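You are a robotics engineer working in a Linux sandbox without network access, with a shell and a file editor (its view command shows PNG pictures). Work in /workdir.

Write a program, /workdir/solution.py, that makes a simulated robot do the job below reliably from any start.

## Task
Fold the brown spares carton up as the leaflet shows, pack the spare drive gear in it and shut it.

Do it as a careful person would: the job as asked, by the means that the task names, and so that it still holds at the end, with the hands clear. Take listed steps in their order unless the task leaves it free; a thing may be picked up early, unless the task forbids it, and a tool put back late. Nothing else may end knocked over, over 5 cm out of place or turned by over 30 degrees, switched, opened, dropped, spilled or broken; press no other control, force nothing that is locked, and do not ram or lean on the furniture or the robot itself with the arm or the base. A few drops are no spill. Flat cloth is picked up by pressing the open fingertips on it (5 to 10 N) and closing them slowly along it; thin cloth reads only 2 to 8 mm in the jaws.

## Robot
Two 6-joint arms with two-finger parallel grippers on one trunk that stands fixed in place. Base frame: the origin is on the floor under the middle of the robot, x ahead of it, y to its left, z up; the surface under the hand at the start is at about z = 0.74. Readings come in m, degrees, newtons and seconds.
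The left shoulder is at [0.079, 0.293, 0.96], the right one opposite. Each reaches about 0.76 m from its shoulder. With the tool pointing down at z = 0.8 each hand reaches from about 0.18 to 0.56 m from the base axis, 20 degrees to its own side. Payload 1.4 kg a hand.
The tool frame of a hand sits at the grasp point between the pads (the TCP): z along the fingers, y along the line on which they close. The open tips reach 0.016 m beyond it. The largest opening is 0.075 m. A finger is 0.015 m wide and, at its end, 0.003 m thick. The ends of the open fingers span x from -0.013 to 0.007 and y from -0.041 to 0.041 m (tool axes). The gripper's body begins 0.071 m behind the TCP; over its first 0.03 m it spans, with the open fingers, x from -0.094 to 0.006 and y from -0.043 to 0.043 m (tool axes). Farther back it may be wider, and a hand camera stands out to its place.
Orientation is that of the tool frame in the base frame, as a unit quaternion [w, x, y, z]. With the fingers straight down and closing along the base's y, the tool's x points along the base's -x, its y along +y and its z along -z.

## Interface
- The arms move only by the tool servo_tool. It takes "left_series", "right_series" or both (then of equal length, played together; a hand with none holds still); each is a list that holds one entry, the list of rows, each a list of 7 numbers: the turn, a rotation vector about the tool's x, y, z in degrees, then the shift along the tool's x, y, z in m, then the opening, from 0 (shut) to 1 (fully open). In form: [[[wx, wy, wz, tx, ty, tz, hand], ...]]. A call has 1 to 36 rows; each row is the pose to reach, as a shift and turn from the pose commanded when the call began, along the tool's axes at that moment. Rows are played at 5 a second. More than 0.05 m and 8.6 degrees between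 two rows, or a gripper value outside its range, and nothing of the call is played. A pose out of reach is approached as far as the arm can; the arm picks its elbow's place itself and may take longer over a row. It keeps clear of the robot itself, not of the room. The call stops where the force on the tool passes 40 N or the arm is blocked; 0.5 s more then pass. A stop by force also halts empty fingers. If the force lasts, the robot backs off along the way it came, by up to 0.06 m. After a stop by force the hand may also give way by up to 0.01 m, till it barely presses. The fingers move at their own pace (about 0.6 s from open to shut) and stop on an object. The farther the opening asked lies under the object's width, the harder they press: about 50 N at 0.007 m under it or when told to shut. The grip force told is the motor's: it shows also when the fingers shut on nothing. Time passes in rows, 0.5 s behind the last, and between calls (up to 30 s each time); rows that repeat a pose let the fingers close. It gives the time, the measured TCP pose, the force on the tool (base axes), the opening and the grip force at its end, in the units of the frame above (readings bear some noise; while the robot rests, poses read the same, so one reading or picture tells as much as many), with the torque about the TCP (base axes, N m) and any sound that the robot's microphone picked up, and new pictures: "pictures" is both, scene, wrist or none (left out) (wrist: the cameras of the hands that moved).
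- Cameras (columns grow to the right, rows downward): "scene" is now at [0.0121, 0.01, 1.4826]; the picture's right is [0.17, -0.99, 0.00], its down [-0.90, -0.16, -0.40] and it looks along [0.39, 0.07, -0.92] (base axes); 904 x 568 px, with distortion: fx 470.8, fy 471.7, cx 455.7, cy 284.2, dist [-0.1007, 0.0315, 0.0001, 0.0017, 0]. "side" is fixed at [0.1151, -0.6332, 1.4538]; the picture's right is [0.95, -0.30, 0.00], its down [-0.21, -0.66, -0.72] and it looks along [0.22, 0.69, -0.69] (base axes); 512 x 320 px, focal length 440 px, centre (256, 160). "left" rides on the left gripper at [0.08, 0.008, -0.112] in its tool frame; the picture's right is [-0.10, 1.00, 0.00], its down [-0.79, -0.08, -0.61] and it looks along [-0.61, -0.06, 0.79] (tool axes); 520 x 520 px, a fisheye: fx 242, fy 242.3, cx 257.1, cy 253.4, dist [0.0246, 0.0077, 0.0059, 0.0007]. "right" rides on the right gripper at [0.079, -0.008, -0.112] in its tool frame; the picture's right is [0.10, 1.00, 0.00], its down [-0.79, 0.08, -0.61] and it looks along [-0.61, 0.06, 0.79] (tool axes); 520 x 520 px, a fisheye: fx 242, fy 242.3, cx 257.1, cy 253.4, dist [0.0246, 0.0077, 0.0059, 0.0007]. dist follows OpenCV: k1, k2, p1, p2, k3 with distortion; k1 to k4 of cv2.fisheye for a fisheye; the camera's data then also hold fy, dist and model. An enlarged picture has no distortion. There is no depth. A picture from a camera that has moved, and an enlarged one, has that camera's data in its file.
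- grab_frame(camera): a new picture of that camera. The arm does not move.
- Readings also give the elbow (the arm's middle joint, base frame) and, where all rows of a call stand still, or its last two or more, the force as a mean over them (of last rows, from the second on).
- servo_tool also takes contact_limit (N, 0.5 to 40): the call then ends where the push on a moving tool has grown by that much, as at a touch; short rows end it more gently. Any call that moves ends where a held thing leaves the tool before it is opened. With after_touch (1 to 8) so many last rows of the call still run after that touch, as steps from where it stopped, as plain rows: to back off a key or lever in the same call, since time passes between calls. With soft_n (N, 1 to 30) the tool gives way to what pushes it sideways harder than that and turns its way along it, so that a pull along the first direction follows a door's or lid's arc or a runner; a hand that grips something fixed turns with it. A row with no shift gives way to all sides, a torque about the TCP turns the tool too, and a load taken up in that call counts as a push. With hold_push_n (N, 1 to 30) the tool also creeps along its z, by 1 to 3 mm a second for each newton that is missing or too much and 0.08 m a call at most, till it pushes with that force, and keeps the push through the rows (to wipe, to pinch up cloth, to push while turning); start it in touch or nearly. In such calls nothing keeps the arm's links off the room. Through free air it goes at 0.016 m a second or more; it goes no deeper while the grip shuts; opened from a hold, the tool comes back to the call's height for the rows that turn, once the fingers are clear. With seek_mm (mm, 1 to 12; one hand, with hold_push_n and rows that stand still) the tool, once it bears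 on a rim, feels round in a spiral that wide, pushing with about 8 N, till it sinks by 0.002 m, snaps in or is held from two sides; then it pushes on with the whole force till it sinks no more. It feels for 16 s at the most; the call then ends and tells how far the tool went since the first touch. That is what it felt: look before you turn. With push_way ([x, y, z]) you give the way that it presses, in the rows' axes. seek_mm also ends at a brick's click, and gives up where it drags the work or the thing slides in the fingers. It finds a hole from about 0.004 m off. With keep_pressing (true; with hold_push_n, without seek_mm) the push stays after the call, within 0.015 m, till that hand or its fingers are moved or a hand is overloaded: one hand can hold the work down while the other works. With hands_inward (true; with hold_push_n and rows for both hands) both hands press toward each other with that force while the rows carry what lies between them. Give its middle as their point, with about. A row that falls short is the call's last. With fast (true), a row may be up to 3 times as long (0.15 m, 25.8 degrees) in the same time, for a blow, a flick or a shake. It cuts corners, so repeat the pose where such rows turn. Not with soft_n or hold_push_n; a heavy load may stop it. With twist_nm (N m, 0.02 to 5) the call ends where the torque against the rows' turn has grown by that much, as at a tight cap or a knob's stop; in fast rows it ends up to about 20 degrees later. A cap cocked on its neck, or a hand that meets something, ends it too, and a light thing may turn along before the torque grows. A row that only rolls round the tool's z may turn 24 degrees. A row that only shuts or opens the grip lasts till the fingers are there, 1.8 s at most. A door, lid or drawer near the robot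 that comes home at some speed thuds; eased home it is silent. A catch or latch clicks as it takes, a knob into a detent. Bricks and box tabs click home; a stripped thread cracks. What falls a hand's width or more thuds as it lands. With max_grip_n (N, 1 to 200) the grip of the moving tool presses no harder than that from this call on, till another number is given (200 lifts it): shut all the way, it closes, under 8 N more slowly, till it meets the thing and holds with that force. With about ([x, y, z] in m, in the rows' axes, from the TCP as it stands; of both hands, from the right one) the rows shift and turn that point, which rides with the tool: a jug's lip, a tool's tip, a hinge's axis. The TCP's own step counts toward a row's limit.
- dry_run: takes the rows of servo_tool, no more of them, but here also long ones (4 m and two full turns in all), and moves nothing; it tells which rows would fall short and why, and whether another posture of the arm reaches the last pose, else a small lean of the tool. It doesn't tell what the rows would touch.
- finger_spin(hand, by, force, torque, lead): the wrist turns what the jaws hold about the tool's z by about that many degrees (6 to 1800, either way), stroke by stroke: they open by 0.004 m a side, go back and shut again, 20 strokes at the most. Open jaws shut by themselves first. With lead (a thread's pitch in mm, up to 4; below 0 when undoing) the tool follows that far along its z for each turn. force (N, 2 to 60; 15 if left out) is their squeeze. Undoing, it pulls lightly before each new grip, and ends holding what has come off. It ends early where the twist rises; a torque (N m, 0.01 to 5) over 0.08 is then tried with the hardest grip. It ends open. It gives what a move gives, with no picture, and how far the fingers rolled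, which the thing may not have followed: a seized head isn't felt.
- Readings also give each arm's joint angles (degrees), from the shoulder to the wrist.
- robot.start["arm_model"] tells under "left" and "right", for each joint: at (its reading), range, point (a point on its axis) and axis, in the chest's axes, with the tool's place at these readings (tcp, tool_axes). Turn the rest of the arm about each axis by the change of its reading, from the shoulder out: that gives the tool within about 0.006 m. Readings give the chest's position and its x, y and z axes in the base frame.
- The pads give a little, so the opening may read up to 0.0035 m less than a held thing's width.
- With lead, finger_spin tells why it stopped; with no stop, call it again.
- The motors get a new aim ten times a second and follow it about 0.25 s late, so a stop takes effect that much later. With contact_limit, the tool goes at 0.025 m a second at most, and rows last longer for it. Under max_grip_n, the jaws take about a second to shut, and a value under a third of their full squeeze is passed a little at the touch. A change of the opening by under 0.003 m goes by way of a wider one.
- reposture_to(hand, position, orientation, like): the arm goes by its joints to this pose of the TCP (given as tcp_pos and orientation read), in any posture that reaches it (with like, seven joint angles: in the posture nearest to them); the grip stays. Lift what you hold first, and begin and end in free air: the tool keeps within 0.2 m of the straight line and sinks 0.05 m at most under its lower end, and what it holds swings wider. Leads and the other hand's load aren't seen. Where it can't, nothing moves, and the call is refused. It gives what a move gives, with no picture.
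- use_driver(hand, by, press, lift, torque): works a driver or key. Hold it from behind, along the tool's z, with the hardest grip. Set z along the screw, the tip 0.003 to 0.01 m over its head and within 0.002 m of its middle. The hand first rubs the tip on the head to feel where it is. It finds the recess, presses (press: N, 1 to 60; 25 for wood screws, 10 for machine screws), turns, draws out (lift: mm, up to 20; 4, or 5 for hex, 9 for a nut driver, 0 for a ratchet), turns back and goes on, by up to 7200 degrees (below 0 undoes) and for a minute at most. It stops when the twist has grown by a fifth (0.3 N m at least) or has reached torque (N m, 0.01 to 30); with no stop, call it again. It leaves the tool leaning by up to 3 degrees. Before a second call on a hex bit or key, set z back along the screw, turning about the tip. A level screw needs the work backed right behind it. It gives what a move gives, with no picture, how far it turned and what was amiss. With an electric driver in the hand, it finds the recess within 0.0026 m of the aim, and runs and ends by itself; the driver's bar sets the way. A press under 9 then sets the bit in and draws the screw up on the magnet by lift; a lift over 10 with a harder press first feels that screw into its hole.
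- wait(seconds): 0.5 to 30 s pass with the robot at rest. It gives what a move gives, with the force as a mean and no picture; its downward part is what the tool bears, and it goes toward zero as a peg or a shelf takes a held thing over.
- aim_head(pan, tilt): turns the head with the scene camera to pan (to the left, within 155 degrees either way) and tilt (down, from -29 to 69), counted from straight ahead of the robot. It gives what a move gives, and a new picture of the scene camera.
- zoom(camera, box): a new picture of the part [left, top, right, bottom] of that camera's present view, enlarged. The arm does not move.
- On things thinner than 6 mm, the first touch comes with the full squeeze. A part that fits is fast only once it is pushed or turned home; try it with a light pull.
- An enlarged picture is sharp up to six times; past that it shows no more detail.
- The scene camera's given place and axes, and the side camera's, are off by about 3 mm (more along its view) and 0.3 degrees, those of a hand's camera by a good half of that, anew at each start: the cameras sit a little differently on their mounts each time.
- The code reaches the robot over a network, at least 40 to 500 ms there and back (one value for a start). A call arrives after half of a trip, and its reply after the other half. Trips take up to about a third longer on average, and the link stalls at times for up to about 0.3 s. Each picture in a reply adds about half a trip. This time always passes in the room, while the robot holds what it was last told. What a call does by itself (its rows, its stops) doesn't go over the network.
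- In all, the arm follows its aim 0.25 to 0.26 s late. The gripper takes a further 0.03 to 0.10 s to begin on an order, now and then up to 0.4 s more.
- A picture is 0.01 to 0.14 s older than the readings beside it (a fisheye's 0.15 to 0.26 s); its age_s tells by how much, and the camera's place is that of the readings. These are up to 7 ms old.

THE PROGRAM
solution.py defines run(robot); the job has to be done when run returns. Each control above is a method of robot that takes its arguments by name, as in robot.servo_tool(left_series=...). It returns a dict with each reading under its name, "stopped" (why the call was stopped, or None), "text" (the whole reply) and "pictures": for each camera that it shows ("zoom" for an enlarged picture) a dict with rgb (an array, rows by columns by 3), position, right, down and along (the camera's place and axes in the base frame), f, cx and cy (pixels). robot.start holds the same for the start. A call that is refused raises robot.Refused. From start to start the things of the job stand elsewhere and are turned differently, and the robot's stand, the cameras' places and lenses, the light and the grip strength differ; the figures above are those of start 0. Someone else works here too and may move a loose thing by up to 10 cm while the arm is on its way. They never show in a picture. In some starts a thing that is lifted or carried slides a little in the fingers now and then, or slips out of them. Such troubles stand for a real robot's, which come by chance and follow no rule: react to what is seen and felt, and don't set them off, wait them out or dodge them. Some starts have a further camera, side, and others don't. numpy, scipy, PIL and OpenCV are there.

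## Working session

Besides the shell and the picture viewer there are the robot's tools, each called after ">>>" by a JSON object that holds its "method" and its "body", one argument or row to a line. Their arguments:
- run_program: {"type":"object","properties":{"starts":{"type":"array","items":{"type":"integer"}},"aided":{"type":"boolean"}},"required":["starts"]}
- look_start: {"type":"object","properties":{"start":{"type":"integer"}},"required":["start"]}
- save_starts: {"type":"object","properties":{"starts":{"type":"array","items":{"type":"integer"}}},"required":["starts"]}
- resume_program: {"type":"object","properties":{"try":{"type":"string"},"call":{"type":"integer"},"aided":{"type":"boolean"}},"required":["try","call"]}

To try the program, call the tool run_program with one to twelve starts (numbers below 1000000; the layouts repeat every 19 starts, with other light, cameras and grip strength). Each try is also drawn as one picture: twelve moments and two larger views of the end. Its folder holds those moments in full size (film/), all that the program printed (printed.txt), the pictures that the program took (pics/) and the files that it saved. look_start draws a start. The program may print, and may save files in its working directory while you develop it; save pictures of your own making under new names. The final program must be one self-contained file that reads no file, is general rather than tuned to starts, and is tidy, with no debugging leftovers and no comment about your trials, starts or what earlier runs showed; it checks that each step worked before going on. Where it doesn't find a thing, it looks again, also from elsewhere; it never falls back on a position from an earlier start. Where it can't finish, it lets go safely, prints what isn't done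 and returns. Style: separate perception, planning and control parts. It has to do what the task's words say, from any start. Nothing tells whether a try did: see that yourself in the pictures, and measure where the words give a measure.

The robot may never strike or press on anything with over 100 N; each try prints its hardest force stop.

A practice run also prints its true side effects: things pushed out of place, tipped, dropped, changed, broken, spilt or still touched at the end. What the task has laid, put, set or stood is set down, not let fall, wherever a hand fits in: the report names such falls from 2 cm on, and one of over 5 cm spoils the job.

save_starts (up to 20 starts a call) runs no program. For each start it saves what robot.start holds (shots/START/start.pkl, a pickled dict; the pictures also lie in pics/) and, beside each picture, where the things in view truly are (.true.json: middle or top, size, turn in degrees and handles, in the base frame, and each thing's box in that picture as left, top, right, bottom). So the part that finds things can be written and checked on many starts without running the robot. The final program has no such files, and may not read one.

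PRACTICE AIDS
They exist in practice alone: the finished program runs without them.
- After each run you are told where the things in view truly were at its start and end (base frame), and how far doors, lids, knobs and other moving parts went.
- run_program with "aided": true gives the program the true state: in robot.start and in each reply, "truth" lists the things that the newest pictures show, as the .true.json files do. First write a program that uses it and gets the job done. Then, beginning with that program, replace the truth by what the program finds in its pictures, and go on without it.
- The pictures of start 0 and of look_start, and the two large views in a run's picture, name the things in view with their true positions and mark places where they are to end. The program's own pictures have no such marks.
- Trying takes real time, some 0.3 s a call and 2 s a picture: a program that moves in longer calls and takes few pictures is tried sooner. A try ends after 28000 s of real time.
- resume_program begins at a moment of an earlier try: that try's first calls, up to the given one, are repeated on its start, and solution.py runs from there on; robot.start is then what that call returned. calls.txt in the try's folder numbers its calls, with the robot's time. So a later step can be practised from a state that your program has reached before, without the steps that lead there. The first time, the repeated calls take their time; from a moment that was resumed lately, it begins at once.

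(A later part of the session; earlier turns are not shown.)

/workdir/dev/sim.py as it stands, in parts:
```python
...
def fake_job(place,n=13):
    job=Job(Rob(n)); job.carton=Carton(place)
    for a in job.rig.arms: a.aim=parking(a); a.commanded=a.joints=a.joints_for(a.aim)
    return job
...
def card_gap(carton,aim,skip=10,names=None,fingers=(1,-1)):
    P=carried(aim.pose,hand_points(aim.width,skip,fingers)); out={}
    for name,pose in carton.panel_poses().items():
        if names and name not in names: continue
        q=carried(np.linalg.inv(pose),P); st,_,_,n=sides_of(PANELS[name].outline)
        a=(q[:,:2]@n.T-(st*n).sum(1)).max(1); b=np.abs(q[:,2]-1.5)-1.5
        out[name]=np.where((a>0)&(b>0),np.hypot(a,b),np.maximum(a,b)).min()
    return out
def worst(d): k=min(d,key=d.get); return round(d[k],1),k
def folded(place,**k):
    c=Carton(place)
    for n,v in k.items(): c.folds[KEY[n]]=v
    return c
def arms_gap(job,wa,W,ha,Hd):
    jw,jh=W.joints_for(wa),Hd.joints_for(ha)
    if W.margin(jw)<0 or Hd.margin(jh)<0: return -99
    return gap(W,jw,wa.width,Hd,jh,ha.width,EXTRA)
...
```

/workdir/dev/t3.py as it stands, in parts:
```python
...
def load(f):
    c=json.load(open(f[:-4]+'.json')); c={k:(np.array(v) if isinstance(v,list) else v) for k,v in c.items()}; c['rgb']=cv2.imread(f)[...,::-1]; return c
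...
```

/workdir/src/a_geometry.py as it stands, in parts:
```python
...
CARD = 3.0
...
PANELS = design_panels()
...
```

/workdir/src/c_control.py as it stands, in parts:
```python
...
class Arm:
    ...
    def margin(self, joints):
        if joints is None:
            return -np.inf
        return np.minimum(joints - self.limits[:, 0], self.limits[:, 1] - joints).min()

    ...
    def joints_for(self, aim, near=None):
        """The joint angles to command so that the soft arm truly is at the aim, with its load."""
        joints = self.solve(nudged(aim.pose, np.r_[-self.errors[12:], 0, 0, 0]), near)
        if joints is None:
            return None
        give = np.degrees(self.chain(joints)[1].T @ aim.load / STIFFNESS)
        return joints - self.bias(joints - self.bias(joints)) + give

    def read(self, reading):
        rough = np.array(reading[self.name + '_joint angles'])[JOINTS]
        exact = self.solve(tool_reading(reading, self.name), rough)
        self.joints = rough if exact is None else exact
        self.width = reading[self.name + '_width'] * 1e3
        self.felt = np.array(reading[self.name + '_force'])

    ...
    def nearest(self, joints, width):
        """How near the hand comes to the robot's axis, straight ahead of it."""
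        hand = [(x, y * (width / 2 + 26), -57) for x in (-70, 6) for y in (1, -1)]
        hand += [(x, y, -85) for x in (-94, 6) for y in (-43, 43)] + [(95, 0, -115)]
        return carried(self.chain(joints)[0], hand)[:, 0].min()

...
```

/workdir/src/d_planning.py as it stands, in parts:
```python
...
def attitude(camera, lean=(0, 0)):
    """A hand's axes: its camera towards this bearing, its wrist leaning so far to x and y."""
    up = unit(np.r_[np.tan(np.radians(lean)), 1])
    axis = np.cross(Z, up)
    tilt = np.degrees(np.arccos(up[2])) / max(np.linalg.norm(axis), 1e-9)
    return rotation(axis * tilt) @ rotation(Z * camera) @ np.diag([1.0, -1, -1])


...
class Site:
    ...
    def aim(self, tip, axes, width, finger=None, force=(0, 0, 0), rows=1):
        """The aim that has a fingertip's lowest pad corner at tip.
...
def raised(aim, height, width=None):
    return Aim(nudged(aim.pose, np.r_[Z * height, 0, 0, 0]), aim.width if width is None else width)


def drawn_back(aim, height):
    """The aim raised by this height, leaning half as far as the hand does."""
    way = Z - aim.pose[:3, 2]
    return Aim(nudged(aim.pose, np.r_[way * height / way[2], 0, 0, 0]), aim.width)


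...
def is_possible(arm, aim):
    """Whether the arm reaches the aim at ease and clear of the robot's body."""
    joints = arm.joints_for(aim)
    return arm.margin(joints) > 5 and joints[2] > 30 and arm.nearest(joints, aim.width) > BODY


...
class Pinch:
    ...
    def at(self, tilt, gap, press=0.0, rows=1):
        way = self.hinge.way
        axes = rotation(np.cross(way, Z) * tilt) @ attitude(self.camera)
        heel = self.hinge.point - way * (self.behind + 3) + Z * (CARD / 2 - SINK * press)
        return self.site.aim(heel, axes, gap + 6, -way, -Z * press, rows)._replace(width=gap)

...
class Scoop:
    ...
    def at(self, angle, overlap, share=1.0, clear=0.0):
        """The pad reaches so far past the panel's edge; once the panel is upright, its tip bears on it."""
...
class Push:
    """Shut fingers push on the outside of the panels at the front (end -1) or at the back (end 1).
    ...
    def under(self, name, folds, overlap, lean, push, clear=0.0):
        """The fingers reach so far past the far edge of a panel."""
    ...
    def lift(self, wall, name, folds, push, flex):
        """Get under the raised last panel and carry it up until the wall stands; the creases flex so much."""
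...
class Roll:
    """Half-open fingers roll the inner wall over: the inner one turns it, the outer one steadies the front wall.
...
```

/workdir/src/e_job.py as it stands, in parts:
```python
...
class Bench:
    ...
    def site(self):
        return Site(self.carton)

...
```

```bash
cd /workdir && grep -n "# -* front wall" -A62 src_049/e_job.py; sed -n 305,346p src_049/d_planning.py; grep -n "NOTE" runs/049_start18/trace.txt | cut -c1-150; cat dev/sim.py | head -120
```

```text
314:    # ---------------------------------------------------------- front wall
315-
316-    def roll_front_wall(self):
317-        """Raise the front wall, roll the inner wall over the ears and press its tabs into their slots."""
318-        rig, worker, holder, clicks = self.rig, self.front, self.back, self.rig.clicks
319-        if self.fold('front wall') < 8:
320-            self.break_crease('inner wall', worker, Hinge((10, -123.4, CARD / 2), -Y), 52, 0, 1)
321-        push, folds = Push(self.site, -1), {name: self.fold(name) for name in FRONT_CREASES}
322-        if folds['wall top'] + folds['inner wall'] < 60:
323-            path = push.lift('front wall', 'inner wall', 52, folds, 3.5, {'inner wall': 12}) + push.tip_over()
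324-        else:
325-            path = push.draw_in(folds)
326-        rig.swing({worker: raised(path[0], 70)})
327-        self.hold(holder, (15, 20), attitude(40, (3, 35)), (0, -3, -24))
328-        rig.move({worker: path[:1]})
329-        rig.move({worker: path[1:]}, max_grip_n=45)
330-        say('tipped', tipinfo(self.site, worker))
331-        rig.work(worker, push.roll_down(lowest_tip(path[-1].pose, path[-1].width)[2] - TABLE))
332-        rig.move({worker: [wall_grip(self.site, 0, 22)]}, settle=4)
333-        say('pinched', tipinfo(self.site, worker))
334-        require(5 < worker.width < 14, 'the inner wall has not come down')
335-        rig.withdraw(holder)
336-        rig.park([holder])
337-        rig.move({worker: [wall_grip(self.site, 0, 22)]}, max_grip_n=5)
338-        rig.move({worker: [wall_grip(self.site, 0, 18, 32)]}, settle=1)
339-        for y, force in ((-55.5, 26), (-53, 30), (-58, 30), (-55.5, 33)):
340-            self.hold(holder, (-52, y), attitude(45, (-15, 27)), (0, 0, -force), height=58.1)
341-            say('pressed', tipinfo(self.site, holder), rig.clicks)
342-            rig.withdraw(holder, 50)
343-            if rig.clicks >= clicks + 2:
344-                break
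345-        rig.park([holder])
346-        self.carton.folds.update(zip(FRONT_CREASES, (90, 80, 100) if rig.clicks > clicks else (52, 33, 72)))
347-        rig.move({worker: [wall_grip(self.site, 22, 18, 32)._replace(rows=3), wall_grip(self.site, 22, 90, 32)]})
348-
349-    def seat_front_wall(self):
350-        """Press the flat fingertips across the front wall's top until it lies level."""
351-        rig, arm = self.rig, self.front
352-        self.hold(arm, (0, -54.5), attitude(-90), (0, 0, -24), height=58.5)
353-        say('seating', tipinfo(self.site, arm))
354-        more = np.clip(35 - arm.felt[2], 0, 16)
355-        rig.move({arm: [arm.aim._replace(load=arm.aim.load * (1 + more / 24), rows=3)]})
356-        say('seating', tipinfo(self.site, arm))
357-        rig.wait(7)
358-        say('seating', tipinfo(self.site, arm))
359-        rig.withdraw(arm, 50)
360-        say('seated')
361-
362-    def front_wall(self):
363-        def is_locked():
364-            return self.fold('front wall') > 80 and sum(map(self.fold, FRONT_CREASES)) > 245
365-
366-        require(self.repeat(self.roll_front_wall, is_locked, FRONT_CREASES, tries=4), 'the tabs do not click home')
367-        self.carton.folds.update(zip(FRONT_CREASES, (90, 80, 100)))
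368-        self.carton.folds.update({(kind, s): 89 for kind in ('side', 'front ear') for s in (1, -1)})
369-        self.attempt(self.seat_front_wall)
370-
371-    # ------------------------------------------------- back wall and lid
372-
373-    def lift_back_wall(self):
374-        rig, worker = self.rig, self.back
375-        if self.fold('back wall') < 8:
376-            self.release_tray()

    TAPER = 10.5

    def __init__(self, site, end):
        self.site, self.end = site, end

    def at(self, corner, lean, force=(0, 0), width=0, rows=2):
        """The aim that has the outer corner of the upper fingertip there."""
        cos, sin = cos_sin(lean)
        return self.site.aim(corner - 3 * np.array([0, -self.end * cos, sin]), attitude(0, (0, self.end * lean)),
                             width, -self.end * Y, (0, -self.end * force[0], force[1]), rows)

    def under(self, name, folds, length, overlap, lean, push, clear=0.0):
        """The fingers reach so far past the free edge of a panel."""
        hinge, angle = hinge_of(name, folds), folds[name]
        along, onward = hinge.axes(angle)
        ramp = np.array([0, self.end * cos_sin(lean - self.TAPER)[1], cos_sin(lean - self.TAPER)[0]])
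        if ramp @ onward > 0:
            corner = hinge.outside(angle, length) - overlap * ramp
            onward = unit(np.array([0, -self.end * ramp[2], abs(ramp[1])]) + onward / 2)
        else:
            corner = hinge.outside(angle, length - overlap)
        return self.at(corner + self.end * Y * clear, lean, (-self.end * push * onward[1], push * onward[2]))

    def on_face(self, name, folds, radius, lean, push, extra=(0, 0), clear=0.0, width=0):
        """The upper fingertip bears on a panel so far from its crease, with an extra force inward and up."""
        hinge = hinge_of(name, folds)
        force = push * hinge.axes(folds[name])[1]
        return self.at(hinge.outside(folds[name], radius, clear), lean,
                       np.add((-self.end * force[1], force[2]), extra), width)

    def lift(self, wall, name, length, folds, push, flex):
        """Get under the raised last panel and carry it up until the wall stands; the creases flex so much."""
        edge = hinge_of(name, folds).outside(folds[name], length)[2]
        first, start = np.clip((edge - 7.5) / cos_sin(50 - self.TAPER)[0], 5, 14), folds[wall]
        path = [self.under(name, folds, length, first, 50, 0, 16), self.under(name, folds, length, first, 50, push)]
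        for angle in np.linspace(start + 8, 90, 11):
            bent = {other: folds[other] + turn * min(1, (angle - start) / 16) for other, turn in flex.items()}
            path.append(self.under(name, {**folds, **bent, wall: angle}, length,
                                   np.interp(angle, (8, 40), (first, 14)), np.interp(angle, (45, 90), (50, 38)), push))
        return path

66:  NOTE 175 stopped in row 3 (left hand): the force on the tool passed its limit at 40 N (the readings are from after the stop); the commanded pose 
78:  NOTE 210 stopped in row 2 (left hand): the force on the tool passed its limit at 42 N (the readings are from after the stop); the commanded pose 
89:  NOTE 253 stopped in row 9 (right hand): the force on the tool passed its limit at 41 N (the readings are from after the stop); the commanded pose
exec(open('/workdir/dev/off.py').read()); exec(open('/workdir/dev/guard.py').read())
EXTRA=np.array([-1.2,-2.7,-3.,2.5,9.4,23.5,-17.5,0.,8.])
def fplay(self,rows,aims,**kw):
    tr={a:a.playable(t) for a,t in rows.items()}; n=max(map(len,tr.values())); worst=(999,); body=999; far=0; mg=(99,)
    for i in range(n):
        J={a:(tr[a][min(i,len(tr[a])-1)][0],tr[a][min(i,len(tr[a])-1)][2]) if a in tr else (a.commanded,a.aim.width) for a in self.arms}
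        worst=min(worst,gap(self.left,*J[self.left],self.right,*J[self.right],EXTRA,True))
        for a in tr:
            S=spheres(a,*J[a]); S=S[S[:,4]<5]; body=min(body,(S[:,0]-S[:,3]).min()); far=max(far,(S[:,0]+S[:,3]-np.maximum(S[:,2]-TABLE,0)*.25).max())
            m=np.minimum(J[a][0]-a.limits[:,0],a.limits[:,1]-J[a][0]); m[2]=min(m[2],J[a][0][2]-25); mg=min(mg,(m.min(),a.name[0]+str(m.argmin()+1)))
    for a in tr: a.commanded=a.joints=tr[a][-1][0]; a.width=max(2.5,tr[a][-1][2])
    for a,aim in aims.items(): a.aim=aim
    fr=[f for f in traceback.extract_stack() if f.name not in('fplay','move','swing','<module>','pl','park')][-1]
    flag='!!' if worst[0]<20 or body<165 or mg[0]<8 else '  '
    if flag=='!!' or VERB: print(f'{flag} {fr.name}:{fr.lineno} rows {n} gap {worst[0]:.0f}{worst[1:]} body {body:.0f} far {far:.0f} margin {mg[0]:.0f} {mg[1]}')
VERB=True
Rig.play=fplay
Rig.feel_for=lambda self,aims:self.move({a:[m] for a,m in aims.items()})
def say(*a): pass
class SPY:
    folds=staticmethod(lambda:{"FW":90})
class Rob(Fake):
    def __getattr__(s,k): return lambda **kw:None
def fake_job(place,n=13):
    job=Job(Rob(n)); job.carton=Carton(place)
    for a in job.rig.arms: a.aim=parking(a); a.commanded=a.joints=a.joints_for(a.aim)
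    return job
def hand_points(width,skip=0,fingers=(1,-1)):
    P=[]
    for h in np.arange(skip,87,3.):
        x0=-5.5-.93*min(h,80); th=np.interp(h,(0,27,73,87),(3,8,26,26))
        xs=np.linspace(x0,6.5,int((6.5-x0)/4)+2); ts=np.linspace(0,th,int(th/4)+2)
        for s in fingers:
            P+=[(x,s*(width/2+t),TIP-h) for x in xs for t in (0,th)]+[(x,s*(width/2+t),TIP-h) for x in (x0,6.5) for t in ts]
    P+=[(x,y,z) for x in np.arange(-94,7,5) for y in np.arange(-43,44,4.3) for z in (-71,)]+[(x,y,z) for x in (-94,6) for y in np.arange(-43,44,4.3) for z in (-80,-90,-101)]
    P+=[(x,y,z) for x in np.arange(-94,7,5) for y in (-43,43) for z in (-80,-90,-101)]+[(x,y,z) for x in (20,35,50,65,80,95) for y in (-20,0,20) for z in (-98,-130) if x>60 or y==0]
    return np.array(P)
def card_gap(carton,aim,skip=10,names=None,fingers=(1,-1)):
    P=carried(aim.pose,hand_points(aim.width,skip,fingers)); out={}
    for name,pose in carton.panel_poses().items():
        if names and name not in names: continue
        q=carried(np.linalg.inv(pose),P); st,_,_,n=sides_of(PANELS[name].outline)
        a=(q[:,:2]@n.T-(st*n).sum(1)).max(1); b=np.abs(q[:,2]-1.5)-1.5
        out[name]=np.where((a>0)&(b>0),np.hypot(a,b),np.maximum(a,b)).min()
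    return out
def worst(d): k=min(d,key=d.get); return round(d[k],1),k
def folded(place,**k):
    c=Carton(place)
    for n,v in k.items(): c.folds[KEY[n]]=v
    return c
def arms_gap(job,wa,W,ha,Hd):
    jw,jh=W.joints_for(wa),Hd.joints_for(ha)
    if W.margin(jw)<0 or Hd.margin(jh)<0: return -99
    return gap(W,jw,wa.width,Hd,jh,ha.width,EXTRA)
Job.observe=lambda self,loose=(),arms=None:self.park(arms)
def _ff(self,aims): self.move({a:[m] for a,m in aims.items()}); return {a:a.felt[2]-4 for a in aims}
Rig.feel_for=_ff
```

```bash
cd /workdir && cat dev/t28.py; cat dev/guard.py | head -60; cat dev/lg.py; nproc; free -g | head -2
```

```text
exec(open('/workdir/dev/sim.py').read())
def tipinfo(*a): pass
def gear_truth(): pass
def seen_folds(*a): pass
VERB=len(sys.argv)>1
Rig.look_closely=Rig.hand_view=Rig.wait=Rig.look=Rig.scene_view=lambda *a:None
G=[np.array([391,116.])]
Job.find_gear=lambda s:(s.rig.park(),G[0])[1]; search_gear=lambda *a,**k:G[0]; free_spot=lambda v:np.array([490,310.])
Job.is_gear_inside=lambda s:True; Job.has_moved=lambda s:False
Job.observe=lambda self,loose=():self.rig.park([self.back] if self.holding_tray else None)
_mg=Job.move_gear
def mg(s,spot,goal,floor): _mg(s,spot,goal,floor); G[0]=goal
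Job.move_gear=mg
def say(*a):
    if a[0]=='TROUBLE': print(*a)
def pl(self,rows,aims,**kw):
    fplay(self,rows,aims,**kw)
    f=[f.name for f in traceback.extract_stack()]
    for a in rows:
        if aims[a].width==0: a.width=29 if 'move_gear' in f else 2.5 if 'clamp' in f else 9
    if 'press_tabs' in f and 'hold' in f: self.clicks+=1
Rig.play=pl
for yaw in (178,2):
  G[0]=np.array([391,116.]); job=JOB[0]=fake_job([300,0,yaw]); job.clear_gear()
  for name,step in job.steps()[2:]:
    print(yaw,name); step()
def link_poses(arm,joints):
    pose=np.eye(4); out=[]
    for point,axis,angle in zip(arm.points,arm.axes,joints-arm.zero):
        pose=pose@turn_about(point,axis*angle); out.append(pose)
    return out
def spheres(arm,joints,width):
    L=link_poses(arm,joints); T=L[5]@arm.tool; P=[carried(L[i],arm.points[i]) for i in range(6)]
    S=[]
    def add(k,pts,r):
        for p in np.atleast_2d(pts): S.append((*p,r,k))
    for s in (1,-1):
        add(0,carried(T,[(0,s*(width/2+3),8),(-8,s*(width/2+4),-12)]),10)
        add(0,carried(T,[(-6,s*(width/2+6),-35),(-30,s*(width/2+6),-35),(-6,s*(width/2+6),-58),(-30,s*(width/2+6),-58),(-55,s*(width/2+6),-58)]),14)
    add(1,carried(T,[(x,y,-88) for x in (-76,-44,-12) for y in (-25,0,25)]),20)
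    add(2,carried(T,[(80,8*arm.side,-116)]),20); add(3,carried(T,[(20,4*arm.side,-112),(50,6*arm.side,-112)]),9)
    add(4,carried(T,[(-44,0,z) for z in (-115,-140,-165)]),32)
    a5=L[4][:3,:3]@arm.axes[4]; a4=L[3][:3,:3]@arm.axes[3]
    add(5,[P[4]],25); add(6,[P[4]-a5*75],25); add(7,[P[3]+a4*20,P[3]-a4*20],36)
    add(8,[P[3]+(P[2]-P[3])*t for t in np.linspace(.15,1,7)],35)
    return np.array(S)
def gap(a,ja,wa,b,jb,wb,extra=np.zeros(9),which=False):
    A,B=spheres(a,ja,wa),spheres(b,jb,wb)
    d=np.linalg.norm(A[:,None,:3]-B[None,:,:3],axis=2)-(A[:,3]+extra[A[:,4].astype(int)])[:,None]-(B[:,3]+extra[B[:,4].astype(int)])[None]
    i,j=np.unravel_index(d.argmin(),d.shape)
    return (d.min(),int(A[i,4]),int(B[j,4])) if which else d.min()
import pickle,sys,numpy as np
np.set_printoptions(precision=1,suppress=True,linewidth=200)
K=np.array([250,330,330,20,14,10])*1e3
L=pickle.load(open(sys.argv[1]+'/log.pkl','rb'))
for i,(n,mv,c,j,J,f,t) in enumerate(L):
    if n==sys.argv[2] and mv and int(sys.argv[3])<=i//2<=int(sys.argv[4]):
        tau=np.radians(c-j)*K; print(i//2,'q',j,'d',c-j,'wrench',np.linalg.solve(J.T,tau)*[1,1,1,1e-3,1e-3,1e-3]*[1,1,1,10,10,10],'felt',f,t*10)
2
               total        used        free      shared  buff/cache   available
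Mem:               3           0           3           0           0           3
```

```bash
cd /workdir && cat dev/off.py | head -20; cat > dev/t30.py <<'E'
exec(open('/workdir/dev/sim.py').read())
for place in ([340,0,180],[352,25,181],[328,-20,178],[340,0,0]):
  job=fake_job(place); site=job.site; W,P=job.front,job.back
  print(place)
  res=[]
  for xw,lw,cw in product((10,-10,-25),(-20,-30,-38),(0,)):
    wa=site.aim((xw,-58.1,20),attitude(cw,(lw,0)),0)._replace(width=8.5)
    jw=W.joints_for(wa)
    if W.margin(jw)<5: print('w unreachable',xw,lw); continue
    for xp,lp,ly,cam in product((45,58),(10,20,30),(0,10,18),(-90,90,-70,110)):
      pa=site.aim((xp,-55,60),attitude(cam,(lp,ly)),0,None,(0,0,-28))
      if not (is_possible(P,pa) and is_possible(P,drawn_back(pa,60))): continue
      res.append((round(arms_gap(job,wa,W,pa,P)),xw,lw,round(jw[2]),xp,lp,ly,cam))
  res.sort(reverse=True)
  for ly in (0,10,18):
    for cam in (-90,90): print(ly,cam,[r for r in res if r[6]==ly and r[7]==cam][:4])
E
python3 dev/t30.py
```

```text
import pickle,sys
exec(open('/workdir/solution.py').read())
class Fake:
    Refused=Exception
    def __init__(s,n): s.start=pickle.load(open(f'/workdir/shots/{n}/start.pkl','rb'))
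def true_carton(n):
    import json
    t=[t for t in json.load(open(glob.glob(f'/workdir/shots/{n}/pics/*scene*.true.json')[0]))['things'] if t['name']=='brown spares carton'][0]
    return Carton([t['centre'][0]*1e3,t['centre'][1]*1e3,t['yaw']])
[340, 0, 180]
w unreachable 10 -38
w unreachable -10 -30
w unreachable -10 -38
w unreachable -25 -30
w unreachable -25 -38
0 -90 []
0 90 [(53, -10, -20, 67, 58, 30, 0, 90), (52, -25, -20, 60, 58, 30, 0, 90), (47, -25, -20, 60, 45, 30, 0, 90), (44, 10, -30, 59, 58, 30, 0, 90)]
10 -90 []
10 90 [(67, -25, -20, 60, 58, 30, 10, 90), (57, 10, -30, 59, 58, 30, 10, 90), (56, -25, -20, 60, 45, 30, 10, 90), (53, -10, -20, 67, 58, 30, 10, 90)]
18 -90 []
18 90 [(55, -25, -20, 60, 45, 30, 18, 90), (43, 10, -30, 59, 45, 30, 18, 90), (42, -10, -20, 67, 45, 30, 18, 90), (38, -25, -20, 60, 58, 20, 18, 90)]
[352, 25, 181]
w unreachable 10 -38
w unreachable -10 -30
w unreachable -10 -38
w unreachable -25 -30
w unreachable -25 -38
0 -90 []
0 90 [(51, -10, -20, 69, 58, 30, 0, 90), (48, -25, -20, 62, 58, 30, 0, 90), (44, -10, -20, 69, 45, 30, 0, 90), (43, -25, -20, 62, 45, 30, 0, 90)]
10 -90 []
10 90 [(67, -25, -20, 62, 58, 30, 10, 90), (57, -25, -20, 62, 45, 30, 10, 90), (56, 10, -30, 61, 58, 30, 10, 90), (54, -10, -20, 69, 58, 30, 10, 90)]
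18 -90 []
18 90 [(63, -25, -20, 62, 58, 30, 18, 90), (57, -25, -20, 62, 45, 30, 18, 90), (54, -10, -20, 69, 58, 30, 18, 90), (52, 10, -30, 61, 58, 30, 18, 90)]
[328, -20, 178]
w unreachable 10 -38
w unreachable -10 -30
w unreachable -10 -38
w unreachable -25 -30
w unreachable -25 -38
0 -90 []
0 90 [(45, -25, -20, 58, 45, 30, 0, 90), (41, -10, -20, 65, 45, 30, 0, 90), (37, 10, -30, 57, 45, 30, 0, 90), (28, -25, -20, 58, 58, 20, 0, 90)]
10 -90 []
10 90 [(54, -25, -20, 58, 45, 30, 10, 90), (46, 10, -30, 57, 45, 30, 10, 90), (41, -10, -20, 65, 45, 30, 10, 90), (40, -25, -20, 58, 58, 20, 10, 90)]
18 -90 []
18 90 [(52, -25, -20, 58, 45, 30, 18, 90), (40, 10, -30, 57, 45, 30, 18, 90), (40, -10, -20, 65, 45, 30, 18, 90), (36, -25, -20, 58, 58, 20, 18, 90)]
[340, 0, 0]
w unreachable 10 -38
w unreachable -10 -30
w unreachable -10 -38
w unreachable -25 -30
w unreachable -25 -38
0 -90 []
0 90 [(53, -10, -20, 67, 58, 30, 0, 90), (52, -25, -20, 61, 58, 30, 0, 90), (47, -25, -20, 61, 45, 30, 0, 90), (45, 10, -30, 59, 58, 30, 0, 90)]
10 -90 []
10 90 [(67, -25, -20, 61, 58, 30, 10, 90), (57, 10, -30, 59, 58, 30, 10, 90), (56, -25, -20, 61, 45, 30, 10, 90), (53, -10, -20, 67, 58, 30, 10, 90)]
18 -90 []
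18 90 [(56, -25, -20, 61, 45, 30, 18, 90), (50, 10, -30, 59, 45, 30, 18, 90), (46, -25, -20, 61, 58, 20, 18, 90), (42, -10, -20, 67, 45, 30, 18, 90)]
```

```bash
cd /workdir && cat > dev/t30.py <<'E'
exec(open('/workdir/dev/sim.py').read())
for place in ([340,0,180],[355,25,183],[326,-22,177],[326,22,3]):
  job=fake_job(place); site=job.site; W,P=job.front,job.back
  c=folded(place,LS=88,RS=88,LFE=90,RFE=90,LBE=86,RBE=86,FW=90,WT=58,IW=121)
  print(place)
  for xw,lw,zw in ((10,-18,24),(10,-22,26),(0,-16,26),(-10,-12,26),(-10,0,22),(-25,0,22),(-15,-8,24)):
    wa=site.aim((xw,-58.1,zw),attitude(0,(lw,0)),0)._replace(width=8.5)
    g=card_gap(c,wa,10,[('side',1),('side',-1)])
    row=[]
    for xp,lp,ly,cam in ((56,30,5,90),(56,36,5,90),(56,36,10,90),(48,36,10,90),(56,42,10,90),(56,36,10,105)):
      pa=site.aim((xp,-55,60),attitude(cam,(lp,ly)),0,None,(0,0,-28))
      row.append((round(arms_gap(job,wa,W,pa,P)),int(is_possible(P,pa)),int(is_possible(P,raised(pa,40)))))
    print(xw,lw,zw,'side gap',worst(g)[0],'elbow',round(W.joints_for(wa)[2]),row)
E
python3 dev/t30.py
```

```text
[340, 0, 180]
10 -18 24 side gap 13.1 elbow 78 [(30, 1, 1), (44, 0, 1), (43, 0, 1), (36, 1, 1), (55, 0, 1), (51, 0, 0)]
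10 -22 26 side gap 8.5 elbow 72 [(42, 1, 1), (56, 0, 1), (54, 0, 1), (47, 1, 1), (67, 0, 1), (62, 0, 0)]
0 -16 26 side gap 13.0 elbow 77 [(35, 1, 1), (49, 0, 1), (47, 0, 1), (40, 1, 1), (60, 0, 1), (55, 0, 0)]
-10 -12 26 side gap 12.8 elbow 79 [(34, 1, 1), (47, 0, 1), (45, 0, 1), (39, 1, 1), (57, 0, 1), (53, 0, 0)]
-10 0 22 side gap 21.1 elbow 93 [(4, 1, 1), (17, 0, 1), (16, 0, 1), (9, 1, 1), (28, 0, 1), (24, 0, 0)]
-25 0 22 side gap 10.3 elbow 89 [(18, 1, 1), (30, 0, 1), (29, 0, 1), (22, 1, 1), (41, 0, 1), (36, 0, 0)]
-15 -8 24 side gap 13.1 elbow 83 [(27, 1, 1), (39, 0, 1), (38, 0, 1), (32, 1, 1), (50, 0, 1), (46, 0, 0)]
[355, 25, 183]
10 -18 24 side gap 13.1 elbow 80 [(32, 1, 1), (46, 1, 1), (45, 0, 1), (37, 1, 1), (58, 0, 1), (54, 0, 1)]
10 -22 26 side gap 8.5 elbow 74 [(43, 1, 1), (57, 1, 1), (56, 0, 1), (49, 1, 1), (69, 0, 1), (64, 0, 1)]
0 -16 26 side gap 13.0 elbow 79 [(36, 1, 1), (50, 1, 1), (49, 0, 1), (42, 1, 1), (62, 0, 1), (58, 0, 1)]
-10 -12 26 side gap 12.8 elbow 81 [(35, 1, 1), (49, 1, 1), (47, 0, 1), (41, 1, 1), (60, 0, 1), (55, 0, 1)]
-10 0 22 side gap 21.1 elbow 95 [(6, 1, 1), (19, 1, 1), (18, 0, 1), (11, 1, 1), (30, 0, 1), (26, 0, 1)]
-25 0 22 side gap 10.3 elbow 91 [(19, 1, 1), (32, 1, 1), (31, 0, 1), (24, 1, 1), (43, 0, 1), (39, 0, 1)]
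-15 -8 24 side gap 13.1 elbow 85 [(29, 1, 1), (41, 1, 1), (40, 0, 1), (34, 1, 1), (52, 0, 1), (48, 0, 1)]
[326, -22, 177]
10 -18 24 side gap 13.1 elbow 75 [(30, 0, 1), (43, 0, 1), (41, 0, 1), (34, 0, 1), (54, 0, 1), (49, 0, 0)]
10 -22 26 side gap 8.5 elbow 69 [(41, 0, 1), (54, 0, 1), (52, 0, 1), (46, 0, 1), (65, 0, 1), (60, 0, 0)]
0 -16 26 side gap 13.0 elbow 74 [(34, 0, 1), (47, 0, 1), (46, 0, 1), (39, 0, 1), (58, 0, 1), (53, 0, 0)]
-10 -12 26 side gap 12.8 elbow 76 [(33, 0, 1), (45, 0, 1), (44, 0, 1), (37, 0, 1), (56, 0, 1), (51, 0, 0)]
-10 0 22 side gap 21.1 elbow 91 [(3, 0, 1), (15, 0, 1), (14, 0, 1), (8, 0, 1), (26, 0, 1), (22, 0, 0)]
-25 0 22 side gap 10.3 elbow 87 [(16, 0, 1), (28, 0, 1), (28, 0, 1), (21, 0, 1), (40, 0, 1), (34, 0, 0)]
-15 -8 24 side gap 13.1 elbow 80 [(25, 0, 1), (38, 0, 1), (36, 0, 1), (30, 0, 1), (49, 0, 1), (44, 0, 0)]
[326, 22, 3]
10 -18 24 side gap 13.1 elbow 75 [(30, 0, 1), (43, 0, 1), (41, 0, 1), (34, 0, 1), (54, 0, 1), (49, 0, 0)]
10 -22 26 side gap 8.5 elbow 69 [(41, 0, 1), (54, 0, 1), (52, 0, 1), (46, 0, 1), (65, 0, 1), (60, 0, 0)]
0 -16 26 side gap 13.0 elbow 74 [(34, 0, 1), (47, 0, 1), (46, 0, 1), (39, 0, 1), (58, 0, 1), (53, 0, 0)]
-10 -12 26 side gap 12.8 elbow 77 [(33, 0, 1), (45, 0, 1), (44, 0, 1), (37, 0, 1), (56, 0, 1), (51, 0, 0)]
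-10 0 22 side gap 21.1 elbow 91 [(3, 0, 1), (15, 0, 1), (14, 0, 1), (8, 0, 1), (26, 0, 1), (22, 0, 0)]
-25 0 22 side gap 10.3 elbow 87 [(16, 0, 1), (28, 0, 1), (28, 0, 1), (21, 0, 1), (40, 0, 1), (34, 0, 0)]
-15 -8 24 side gap 13.1 elbow 81 [(25, 0, 1), (38, 0, 1), (36, 0, 1), (30, 0, 1), (49, 0, 1), (44, 0, 0)]
```

```bash
cd /workdir && cat > dev/t30.py <<'E'
exec(open('/workdir/dev/sim.py').read())
for place in ([340,0,180],[355,25,183],[326,-22,177],[326,22,183],[320,0,180]):
  job=fake_job(place); site=job.site; W,P=job.front,job.back
  c=folded(place,LS=88,RS=88,LFE=90,RFE=90,LBE=86,RBE=86,FW=90,WT=58,IW=121)
  print(place)
  for xw,lw,zw in ((0,-19,27),):
    wa=site.aim((xw,-58.1,zw),attitude(0,(lw,0)),0)._replace(width=8.5)
    g=card_gap(c,wa,10,[('side',1),('side',-1)])
    print(xw,lw,zw,'side gap',worst(g)[0],'elbow',round(W.joints_for(wa)[2]))
    for xp,lp,ly,cam in ((56,30,5,90),(56,24,5,90),(48,28,5,90),(48,28,0,90),(48,28,8,75),(48,28,8,60),(56,24,8,75)):
      pa=site.aim((xp,-55,60),attitude(cam,(lp,ly)),0,None,(0,0,-28)); j=P.joints_for(pa)
      print('   ',xp,lp,ly,cam,'gap',round(arms_gap(job,wa,W,pa,P)),'q',j,'margin',round(P.margin(j)),'near',round(P.nearest(j,0)),round(P.nearest(P.joints_for(drawn_back(pa,60)),0)),round(P.margin(P.joints_for(drawn_back(pa,60)))))
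print(P.limits)
E
python3 dev/t30.py
```

```text
[340, 0, 180]
0 -19 27 side gap 9.6 elbow 73
    56 30 5 90 gap 43 q [ 71.2  39.3 100.4  29.5 105.8 -18.5] margin 59 near 174 179 48
    56 24 5 90 gap 29 q [ 69.   39.6  97.5  33.3 101.4 -20.3] margin 55 near 185 190 44
    48 28 5 90 gap 31 q [ 69.5  39.8  98.9  30.8 104.1 -20.1] margin 57 near 185 190 47
    48 28 0 90 gap 33 q [ 69.9  43.   93.6  36.1 105.4 -19.2] margin 52 near 186 192 41
    48 28 8 75 gap 17 q [ 67.5  37.4 101.4  28.2 104.   -7.8] margin 60 near 187 193 51
    48 28 8 60 gap 2 q [ 65.9  36.6 101.5  28.5 104.8   4.9] margin 59 near 176 179 51
    56 24 8 75 gap 14 q [ 67.   37.3 100.1  30.7 101.4  -8. ] margin 57 near 187 192 48
[355, 25, 183]
0 -19 27 side gap 9.6 elbow 75
    56 30 5 90 gap 45 q [ 70.6  42.8  94.8  30.9 104.9 -22.3] margin 57 near 183 186 48
    56 24 5 90 gap 30 q [ 68.5  43.5  91.1  35.4 100.6 -23.9] margin 53 near 193 197 43
    48 28 5 90 gap 33 q [ 69.   43.5  92.7  32.5 103.2 -23.8] margin 55 near 194 198 47
    48 28 0 90 gap 34 q [ 69.4  46.7  87.3  37.9 104.7 -22.9] margin 50 near 196 199 40
    48 28 8 75 gap 18 q [ 67.1  41.3  95.   30.  103.  -11.3] margin 58 near 199 206 50
    48 28 8 60 gap 4 q [ 65.5  40.7  94.9  30.4 103.8   1.5] margin 58 near 193 196 50
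    56 24 8 75 gap 15 q [ 66.6  41.3  93.5  32.8 100.5 -11.4] margin 55 near 199 205 47
[326, -22, 177]
0 -19 27 side gap 9.6 elbow 70
    56 30 5 90 gap 42 q [ 71.8  36.6 104.9  28.8 106.6 -14.6] margin 59 near 164 169 48
    56 24 5 90 gap 28 q [ 69.4  36.5 102.6  32.  102.2 -16.7] margin 56 near 174 180 45
    48 28 5 90 gap 30 q [ 69.9  36.8 103.7  29.7 104.9 -16.4] margin 58 near 175 181 47
    48 28 0 90 gap 32 q [ 70.3  40.   98.6  35.  106.  -15.4] margin 53 near 176 181 40
    48 28 8 75 gap 16 q [ 68.   34.3 106.4  27.1 105.   -4.3] margin 61 near 177 182 51
    48 28 8 60 gap 0 q [ 66.2  33.3 106.7  27.4 105.8   8.3] margin 61 near 161 163 51
    56 24 8 75 gap 13 q [ 67.4  34.  105.3  29.3 102.3  -4.5] margin 59 near 177 181 48
[326, 22, 183]
0 -19 27 side gap 9.6 elbow 85
    56 30 5 90 gap 43 q [ 74.2  40.8  97.8  30.6 105.8 -18.4] margin 57 near 155 157 47
    56 24 5 90 gap 29 q [ 72.   41.2  94.9  34.5 101.4 -20.2] margin 54 near 165 168 43
    48 28 5 90 gap 31 q [ 72.5  41.3  96.2  31.9 104.1 -20.1] margin 56 near 166 169 46
    48 28 0 90 gap 34 q [ 72.9  44.6  90.8  37.3 105.4 -19.1] margin 51 near 168 170 39
    48 28 8 75 gap 17 q [ 70.6  39.   98.8  29.3 104.   -7.8] margin 59 near 171 177 50
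    48 28 8 60 gap 2 q [ 69.   38.2  99.   29.6 104.9   5. ] margin 58 near 165 167 50
    56 24 8 75 gap 14 q [ 70.1  38.9  97.5  31.8 101.4  -7.9] margin 56 near 171 176 47
[320, 0, 180]
0 -19 27 side gap 9.6 elbow 80
    56 30 5 90 gap 43 q [ 73.9  38.4 101.8  29.8 106.4 -15.5] margin 58 near 155 159 47
    56 24 5 90 gap 28 q [ 71.6  38.5  99.3  33.2 102.  -17.6] margin 55 near 165 170 44
    48 28 5 90 gap 31 q [ 72.1  38.7 100.4  30.8 104.7 -17.4] margin 57 near 166 170 46
    48 28 0 90 gap 33 q [ 72.4  42.   95.2  36.2 105.9 -16.4] margin 52 near 167 172 40
    48 28 8 75 gap 16 q [ 70.1  36.2 103.2  28.2 104.8  -5.1] margin 60 near 168 173 50
    48 28 8 60 gap 1 q [ 68.5  35.3 103.5  28.5 105.6   7.5] margin 60 near 157 159 50
    56 24 8 75 gap 14 q [ 69.6  36.  102.1  30.5 102.1  -5.3] margin 58 near 168 172 48
[[-148.  173.]
 [ -88.  118.]
 [   2.  175.]
 [ -88.   88.]
 [   2.  178.]
 [-118.  118.]]
```

```bash
cd /workdir && sed -n 64,82p runs/049_start18/trace.txt | cut -c1-220; grep -n "^20[0-9]\|^21[0-2]" runs/049_start18/calls.txt | cut -c1-200; python3 - <<'E'
import pickle,numpy as np
np.set_printoptions(precision=1,suppress=True,linewidth=200)
K=np.array([250,330,330,20,14,10])*1e3
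for run in ('049_start18','049_start11','049_start0'):
  L=pickle.load(open(f'/workdir/runs/{run}/log.pkl','rb'))
  print(run,len(L))
  rows=[(i//2,c-j,J,f) for i,(n,mv,c,j,J,f,t) in enumerate(L) if n=='left' and mv]
  idx=[k for k,r in enumerate(rows)]
  import re
  print([(r[0],r[3].round()) for r in rows if 135<r[0]<200 and 0] )
E
ls runs/049_start18 runs/049_start18/film | head -50
```

```text
[170] CHECKPOINT after folding the back ears in call 170 t 452.3 | LFE=86 RFE=86 LBE=85 RBE=86 LS=83 RS=84 FW=-1 IW=1 @=(343, 1, 742, 180, 0)
[173] touch left -0.3 4.4 |
  NOTE 175 stopped in row 3 (left hand): the force on the tool passed its limit at 40 N (the readings are from after the stop); the commanded pose is now the measured one ['stopped in row 3 (left hand): the force on the 
[175] TROUBLE a move was cut short ['pinch:1601', 'pinch:1589', 'move:806', 'play:1954', 'play:790', 'cut_short:802'] | FW=0 @=(343, 3, 742, 180, 0)
[179] seen [337.5  -1.9 180.2] 0.86 IW~2 | @=(343, 1, 742, 180, 0)
[182] touch left 0.1 9.4 |
[184] shut 57.4 53.0 [ 0.8  0.6 28.4] | @=(343, 3, 742, 180, 0)
[185] tilted 54.2 [ 3.1 -1.3 25.4] | LFE=94 WT=6 IW=32
[188] seen [334.3  -0.2 179.7] 0.84 IW~15 | LFE=87 LS=82 WT=1 IW=12 @=(340, 2, 742, 179, 0)
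[191] touch left -0.3 9.8 |
[193] shut 55.6 51.3 [ 0.9  1.2 29.1] | LFE=86 WT=0 @=(340, 5, 742, 179, 0)
[194] tilted 52.8 [ 2.7 -0.9 26. ] | LFE=95 WT=8 IW=42 @=(340, 5, 741, 179, 0)
[197] seen [330.8   0.4 178.7] 0.75 IW~22 | LFE=87 LS=80 WT=1 IW=19 @=(336, 3, 742, 178, 0)
[203] tipped tip [ 12.9 -86.6  65.2] off [-2.2  3.3 -4.7] F [-1.6  2.6  1.4] w 64.0 | LFE=91 RFE=90 LS=79 RS=83 FW=90 WT=15 IW=76 @=(335, 7, 741, 178, 0)
  NOTE 210 stopped in row 2 (left hand): the force on the tool passed its limit at 42 N (the readings are from after the stop); the commanded pose is now the measured one ['stopped in row 2 (left hand): the force on the 
[210] TROUBLE a move was cut short ['roll_front_wall:1687', 'work:819', 'move:806', 'play:1954', 'play:790', 'cut_short:802'] | LFE=90 RBE=85 LS=86 RS=86 WT=36 IW=123 @=(334, 7, 741, 178, 0)
[214] seen [329.4   4.6 178.9] 0.86 FW~82 WT~2 IW~22 | LFE=86 RFE=86 LS=83 RS=84 FW=51 WT=18 IW=69 @=(335, 6, 741, 178, 0)
[220] tipped tip [ 15.4 -23.5  60.4] off [ 0.8 -1.2 -8.7] F [-2.1  0.7  0. ] w 64.0 | FW=37 WT=13 IW=61 @=(334, 12, 741, 178, 0)
[228] pinched tip [  7.7 -56.7  17.5] off [ 2.5  3.3 -4.5] F [1.7 1.  5.8] w 0.0 | LFE=100 RFE=101 LS=85 RS=76 FW=40 IW=60 @=(334, 13, 741, 178, 0)
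200:200 514.7 s servo_tool
201:201 516.1 s servo_tool
202:202 524.0 s servo_tool
203:203 526.4 s servo_tool
204:204 527.5 s servo_tool
205:205 528.6 s servo_tool
206:206 529.8 s servo_tool
207:207 531.0 s servo_tool
208:208 532.4 s servo_tool
209:209 534.0 s servo_tool
210:210 535.2 s servo_tool
211:211 537.8 s servo_tool
212:212 540.4 s servo_tool
049_start18 402
[]
049_start11 572
[]
049_start0 574
[]
runs/049_start18:
calls.txt
film
film.png
log.pkl
pics
printed.txt
solution.py
trace.txt
view010.pkl
view022.pkl
view034.pkl
view045.pkl
view055.pkl
view064.pkl
view074.pkl
view086.pkl
view095.pkl
view104.pkl
view114.pkl
view126.pkl
view147.pkl
view169.pkl
view179.pkl
view188.pkl
view197.pkl
view214.pkl
view232.pkl
view250.pkl
view257.pkl

runs/049_start18/film:
00_0s.png
01_24s.png
02_43s.png
03_61s.png
04_99s.png
05_144s.png
06_194s.png
07_269s.png
08_393s.png
09_465s.png
10_554s.png
11_643s.png
```

```bash
cd /workdir && cat > dev/lg2.py <<'E'
import pickle,sys,numpy as np
np.set_printoptions(precision=1,suppress=True,linewidth=200)
K=np.array([250,330,330,20,14,10])*1e3
L=pickle.load(open(sys.argv[1]+'/log.pkl','rb'))
rows=[(i//2,c,j,J,f) for i,(n,mv,c,j,J,f,t) in enumerate(L) if n==sys.argv[2] and mv]
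# print the runs of 7+ consecutive entries where both arms move (work)
both={i//2 for i,(n,mv,*_) in enumerate(L) if n!=sys.argv[2] and mv}
last=-9
for k,c,j,J,f in rows:
    if k in both and all(k+d in both for d in (1,2,3)) or (k==last+1 and k in both):
        if k>int(sys.argv[3]): print(k,'lag',(J@np.radians(c-j))[:3],'felt',f); last=k
E
python3 dev/lg2.py runs/049_start18 left 100 | head -40; echo;  python3 dev/lg2.py runs/049_start11 left 100 | head -30;
```

```text
247 lag [ 0.2 -0.7 -0.1] felt [-0.5 -0.2  1.4]
248 lag [ 0.7 -1.   1.1] felt [ 0.3  0.  -1.4]
262 lag [ 0.2 -0.3 -0. ] felt [0.3 0.1 0.2]
263 lag [ 1.4 -0.4  0.3] felt [ 2.2 -0.3 -0.7]
277 lag [ 0.3 -0.8  0.2] felt [ 0.  -1.2 -1.9]
278 lag [-0.2 -0.8  0.5] felt [ 0.6 -0.5 -1.4]
```

```bash
cd /workdir && cat > dev/t31.py <<'E'
exec(open('/workdir/dev/sim.py').read())
place=[343,0,180]
job=fake_job(place); site=job.site; W,P=job.front,job.back
push=Push(site,-1)
folds={'front wall':0,'wall top':0,'inner wall':21}
path=push.lift('front wall','inner wall',folds,3.5,{'inner wall':12})
path+=[push.under('inner wall',{'front wall':90,'inner wall':a},14,l,4) for a,l in ((45,30),(58,20),(70,10),(82,0))]
r=Roll(site,folds)
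path+=[r.at((y,z),0,(0,0),w) for y,z,w in ((-24,70,12),(-24,70,64),(-23,58,60),(-25,46,48),(-30,36,36),(-36,28,28),(-53,24,8))]
c=folded(place,LS=82,RS=82,LFE=90,RFE=90,LBE=86,RBE=86,FW=90,WT=11,IW=80)
res=[]
for x,y,cam,lx,ly in product((-10,0,15,30),(10,20,30,40),(0,40,70,90),(0,10),(20,28,35)):
    pa=site.aim((x,y,CARD),attitude(cam,(lx,ly)),0,None,(0,0,-19))
    if not is_possible(P,pa): continue
    g=worst(card_gap(c,pa,10,[n for n in PANELS if n not in('floor',)]))
    if g[0]<3 and (x,y,cam,lx,ly)!=(15,20,40,0,35): continue
    res.append((g[0],g[1],round(min(arms_gap(job,wa,W,pa,P) for wa in path[-9:])),x,y,cam,lx,ly))
res=[r for r in res if r[2]>5]
res.sort(key=lambda r:-min(r[0]*2,r[2]))
for r in res[:14]: print(r)
print([r for r in res if r[3:]==(15,20,40,0,35)])
E
time python3 dev/t31.py
```

```text
(np.float64(5.6), ('back ear', -1), 17, 15, 20, 40, 0, 35)
(np.float64(5.0), ('back ear', 1), 13, 0, 40, 90, 0, 35)
(np.float64(4.6), ('back ear', -1), 11, 0, 20, 40, 10, 35)
(np.float64(7.0), 'inner wall', 7, 15, 10, 40, 0, 35)
(np.float64(4.3), ('back ear', -1), 6, -10, 40, 90, 10, 35)
(np.float64(3.0), ('back ear', -1), 11, 15, 40, 40, 0, 28)
[(np.float64(5.6), ('back ear', -1), 17, 15, 20, 40, 0, 35)]
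real	0m7.487s
user	0m7.181s
sys	0m0.117s
```

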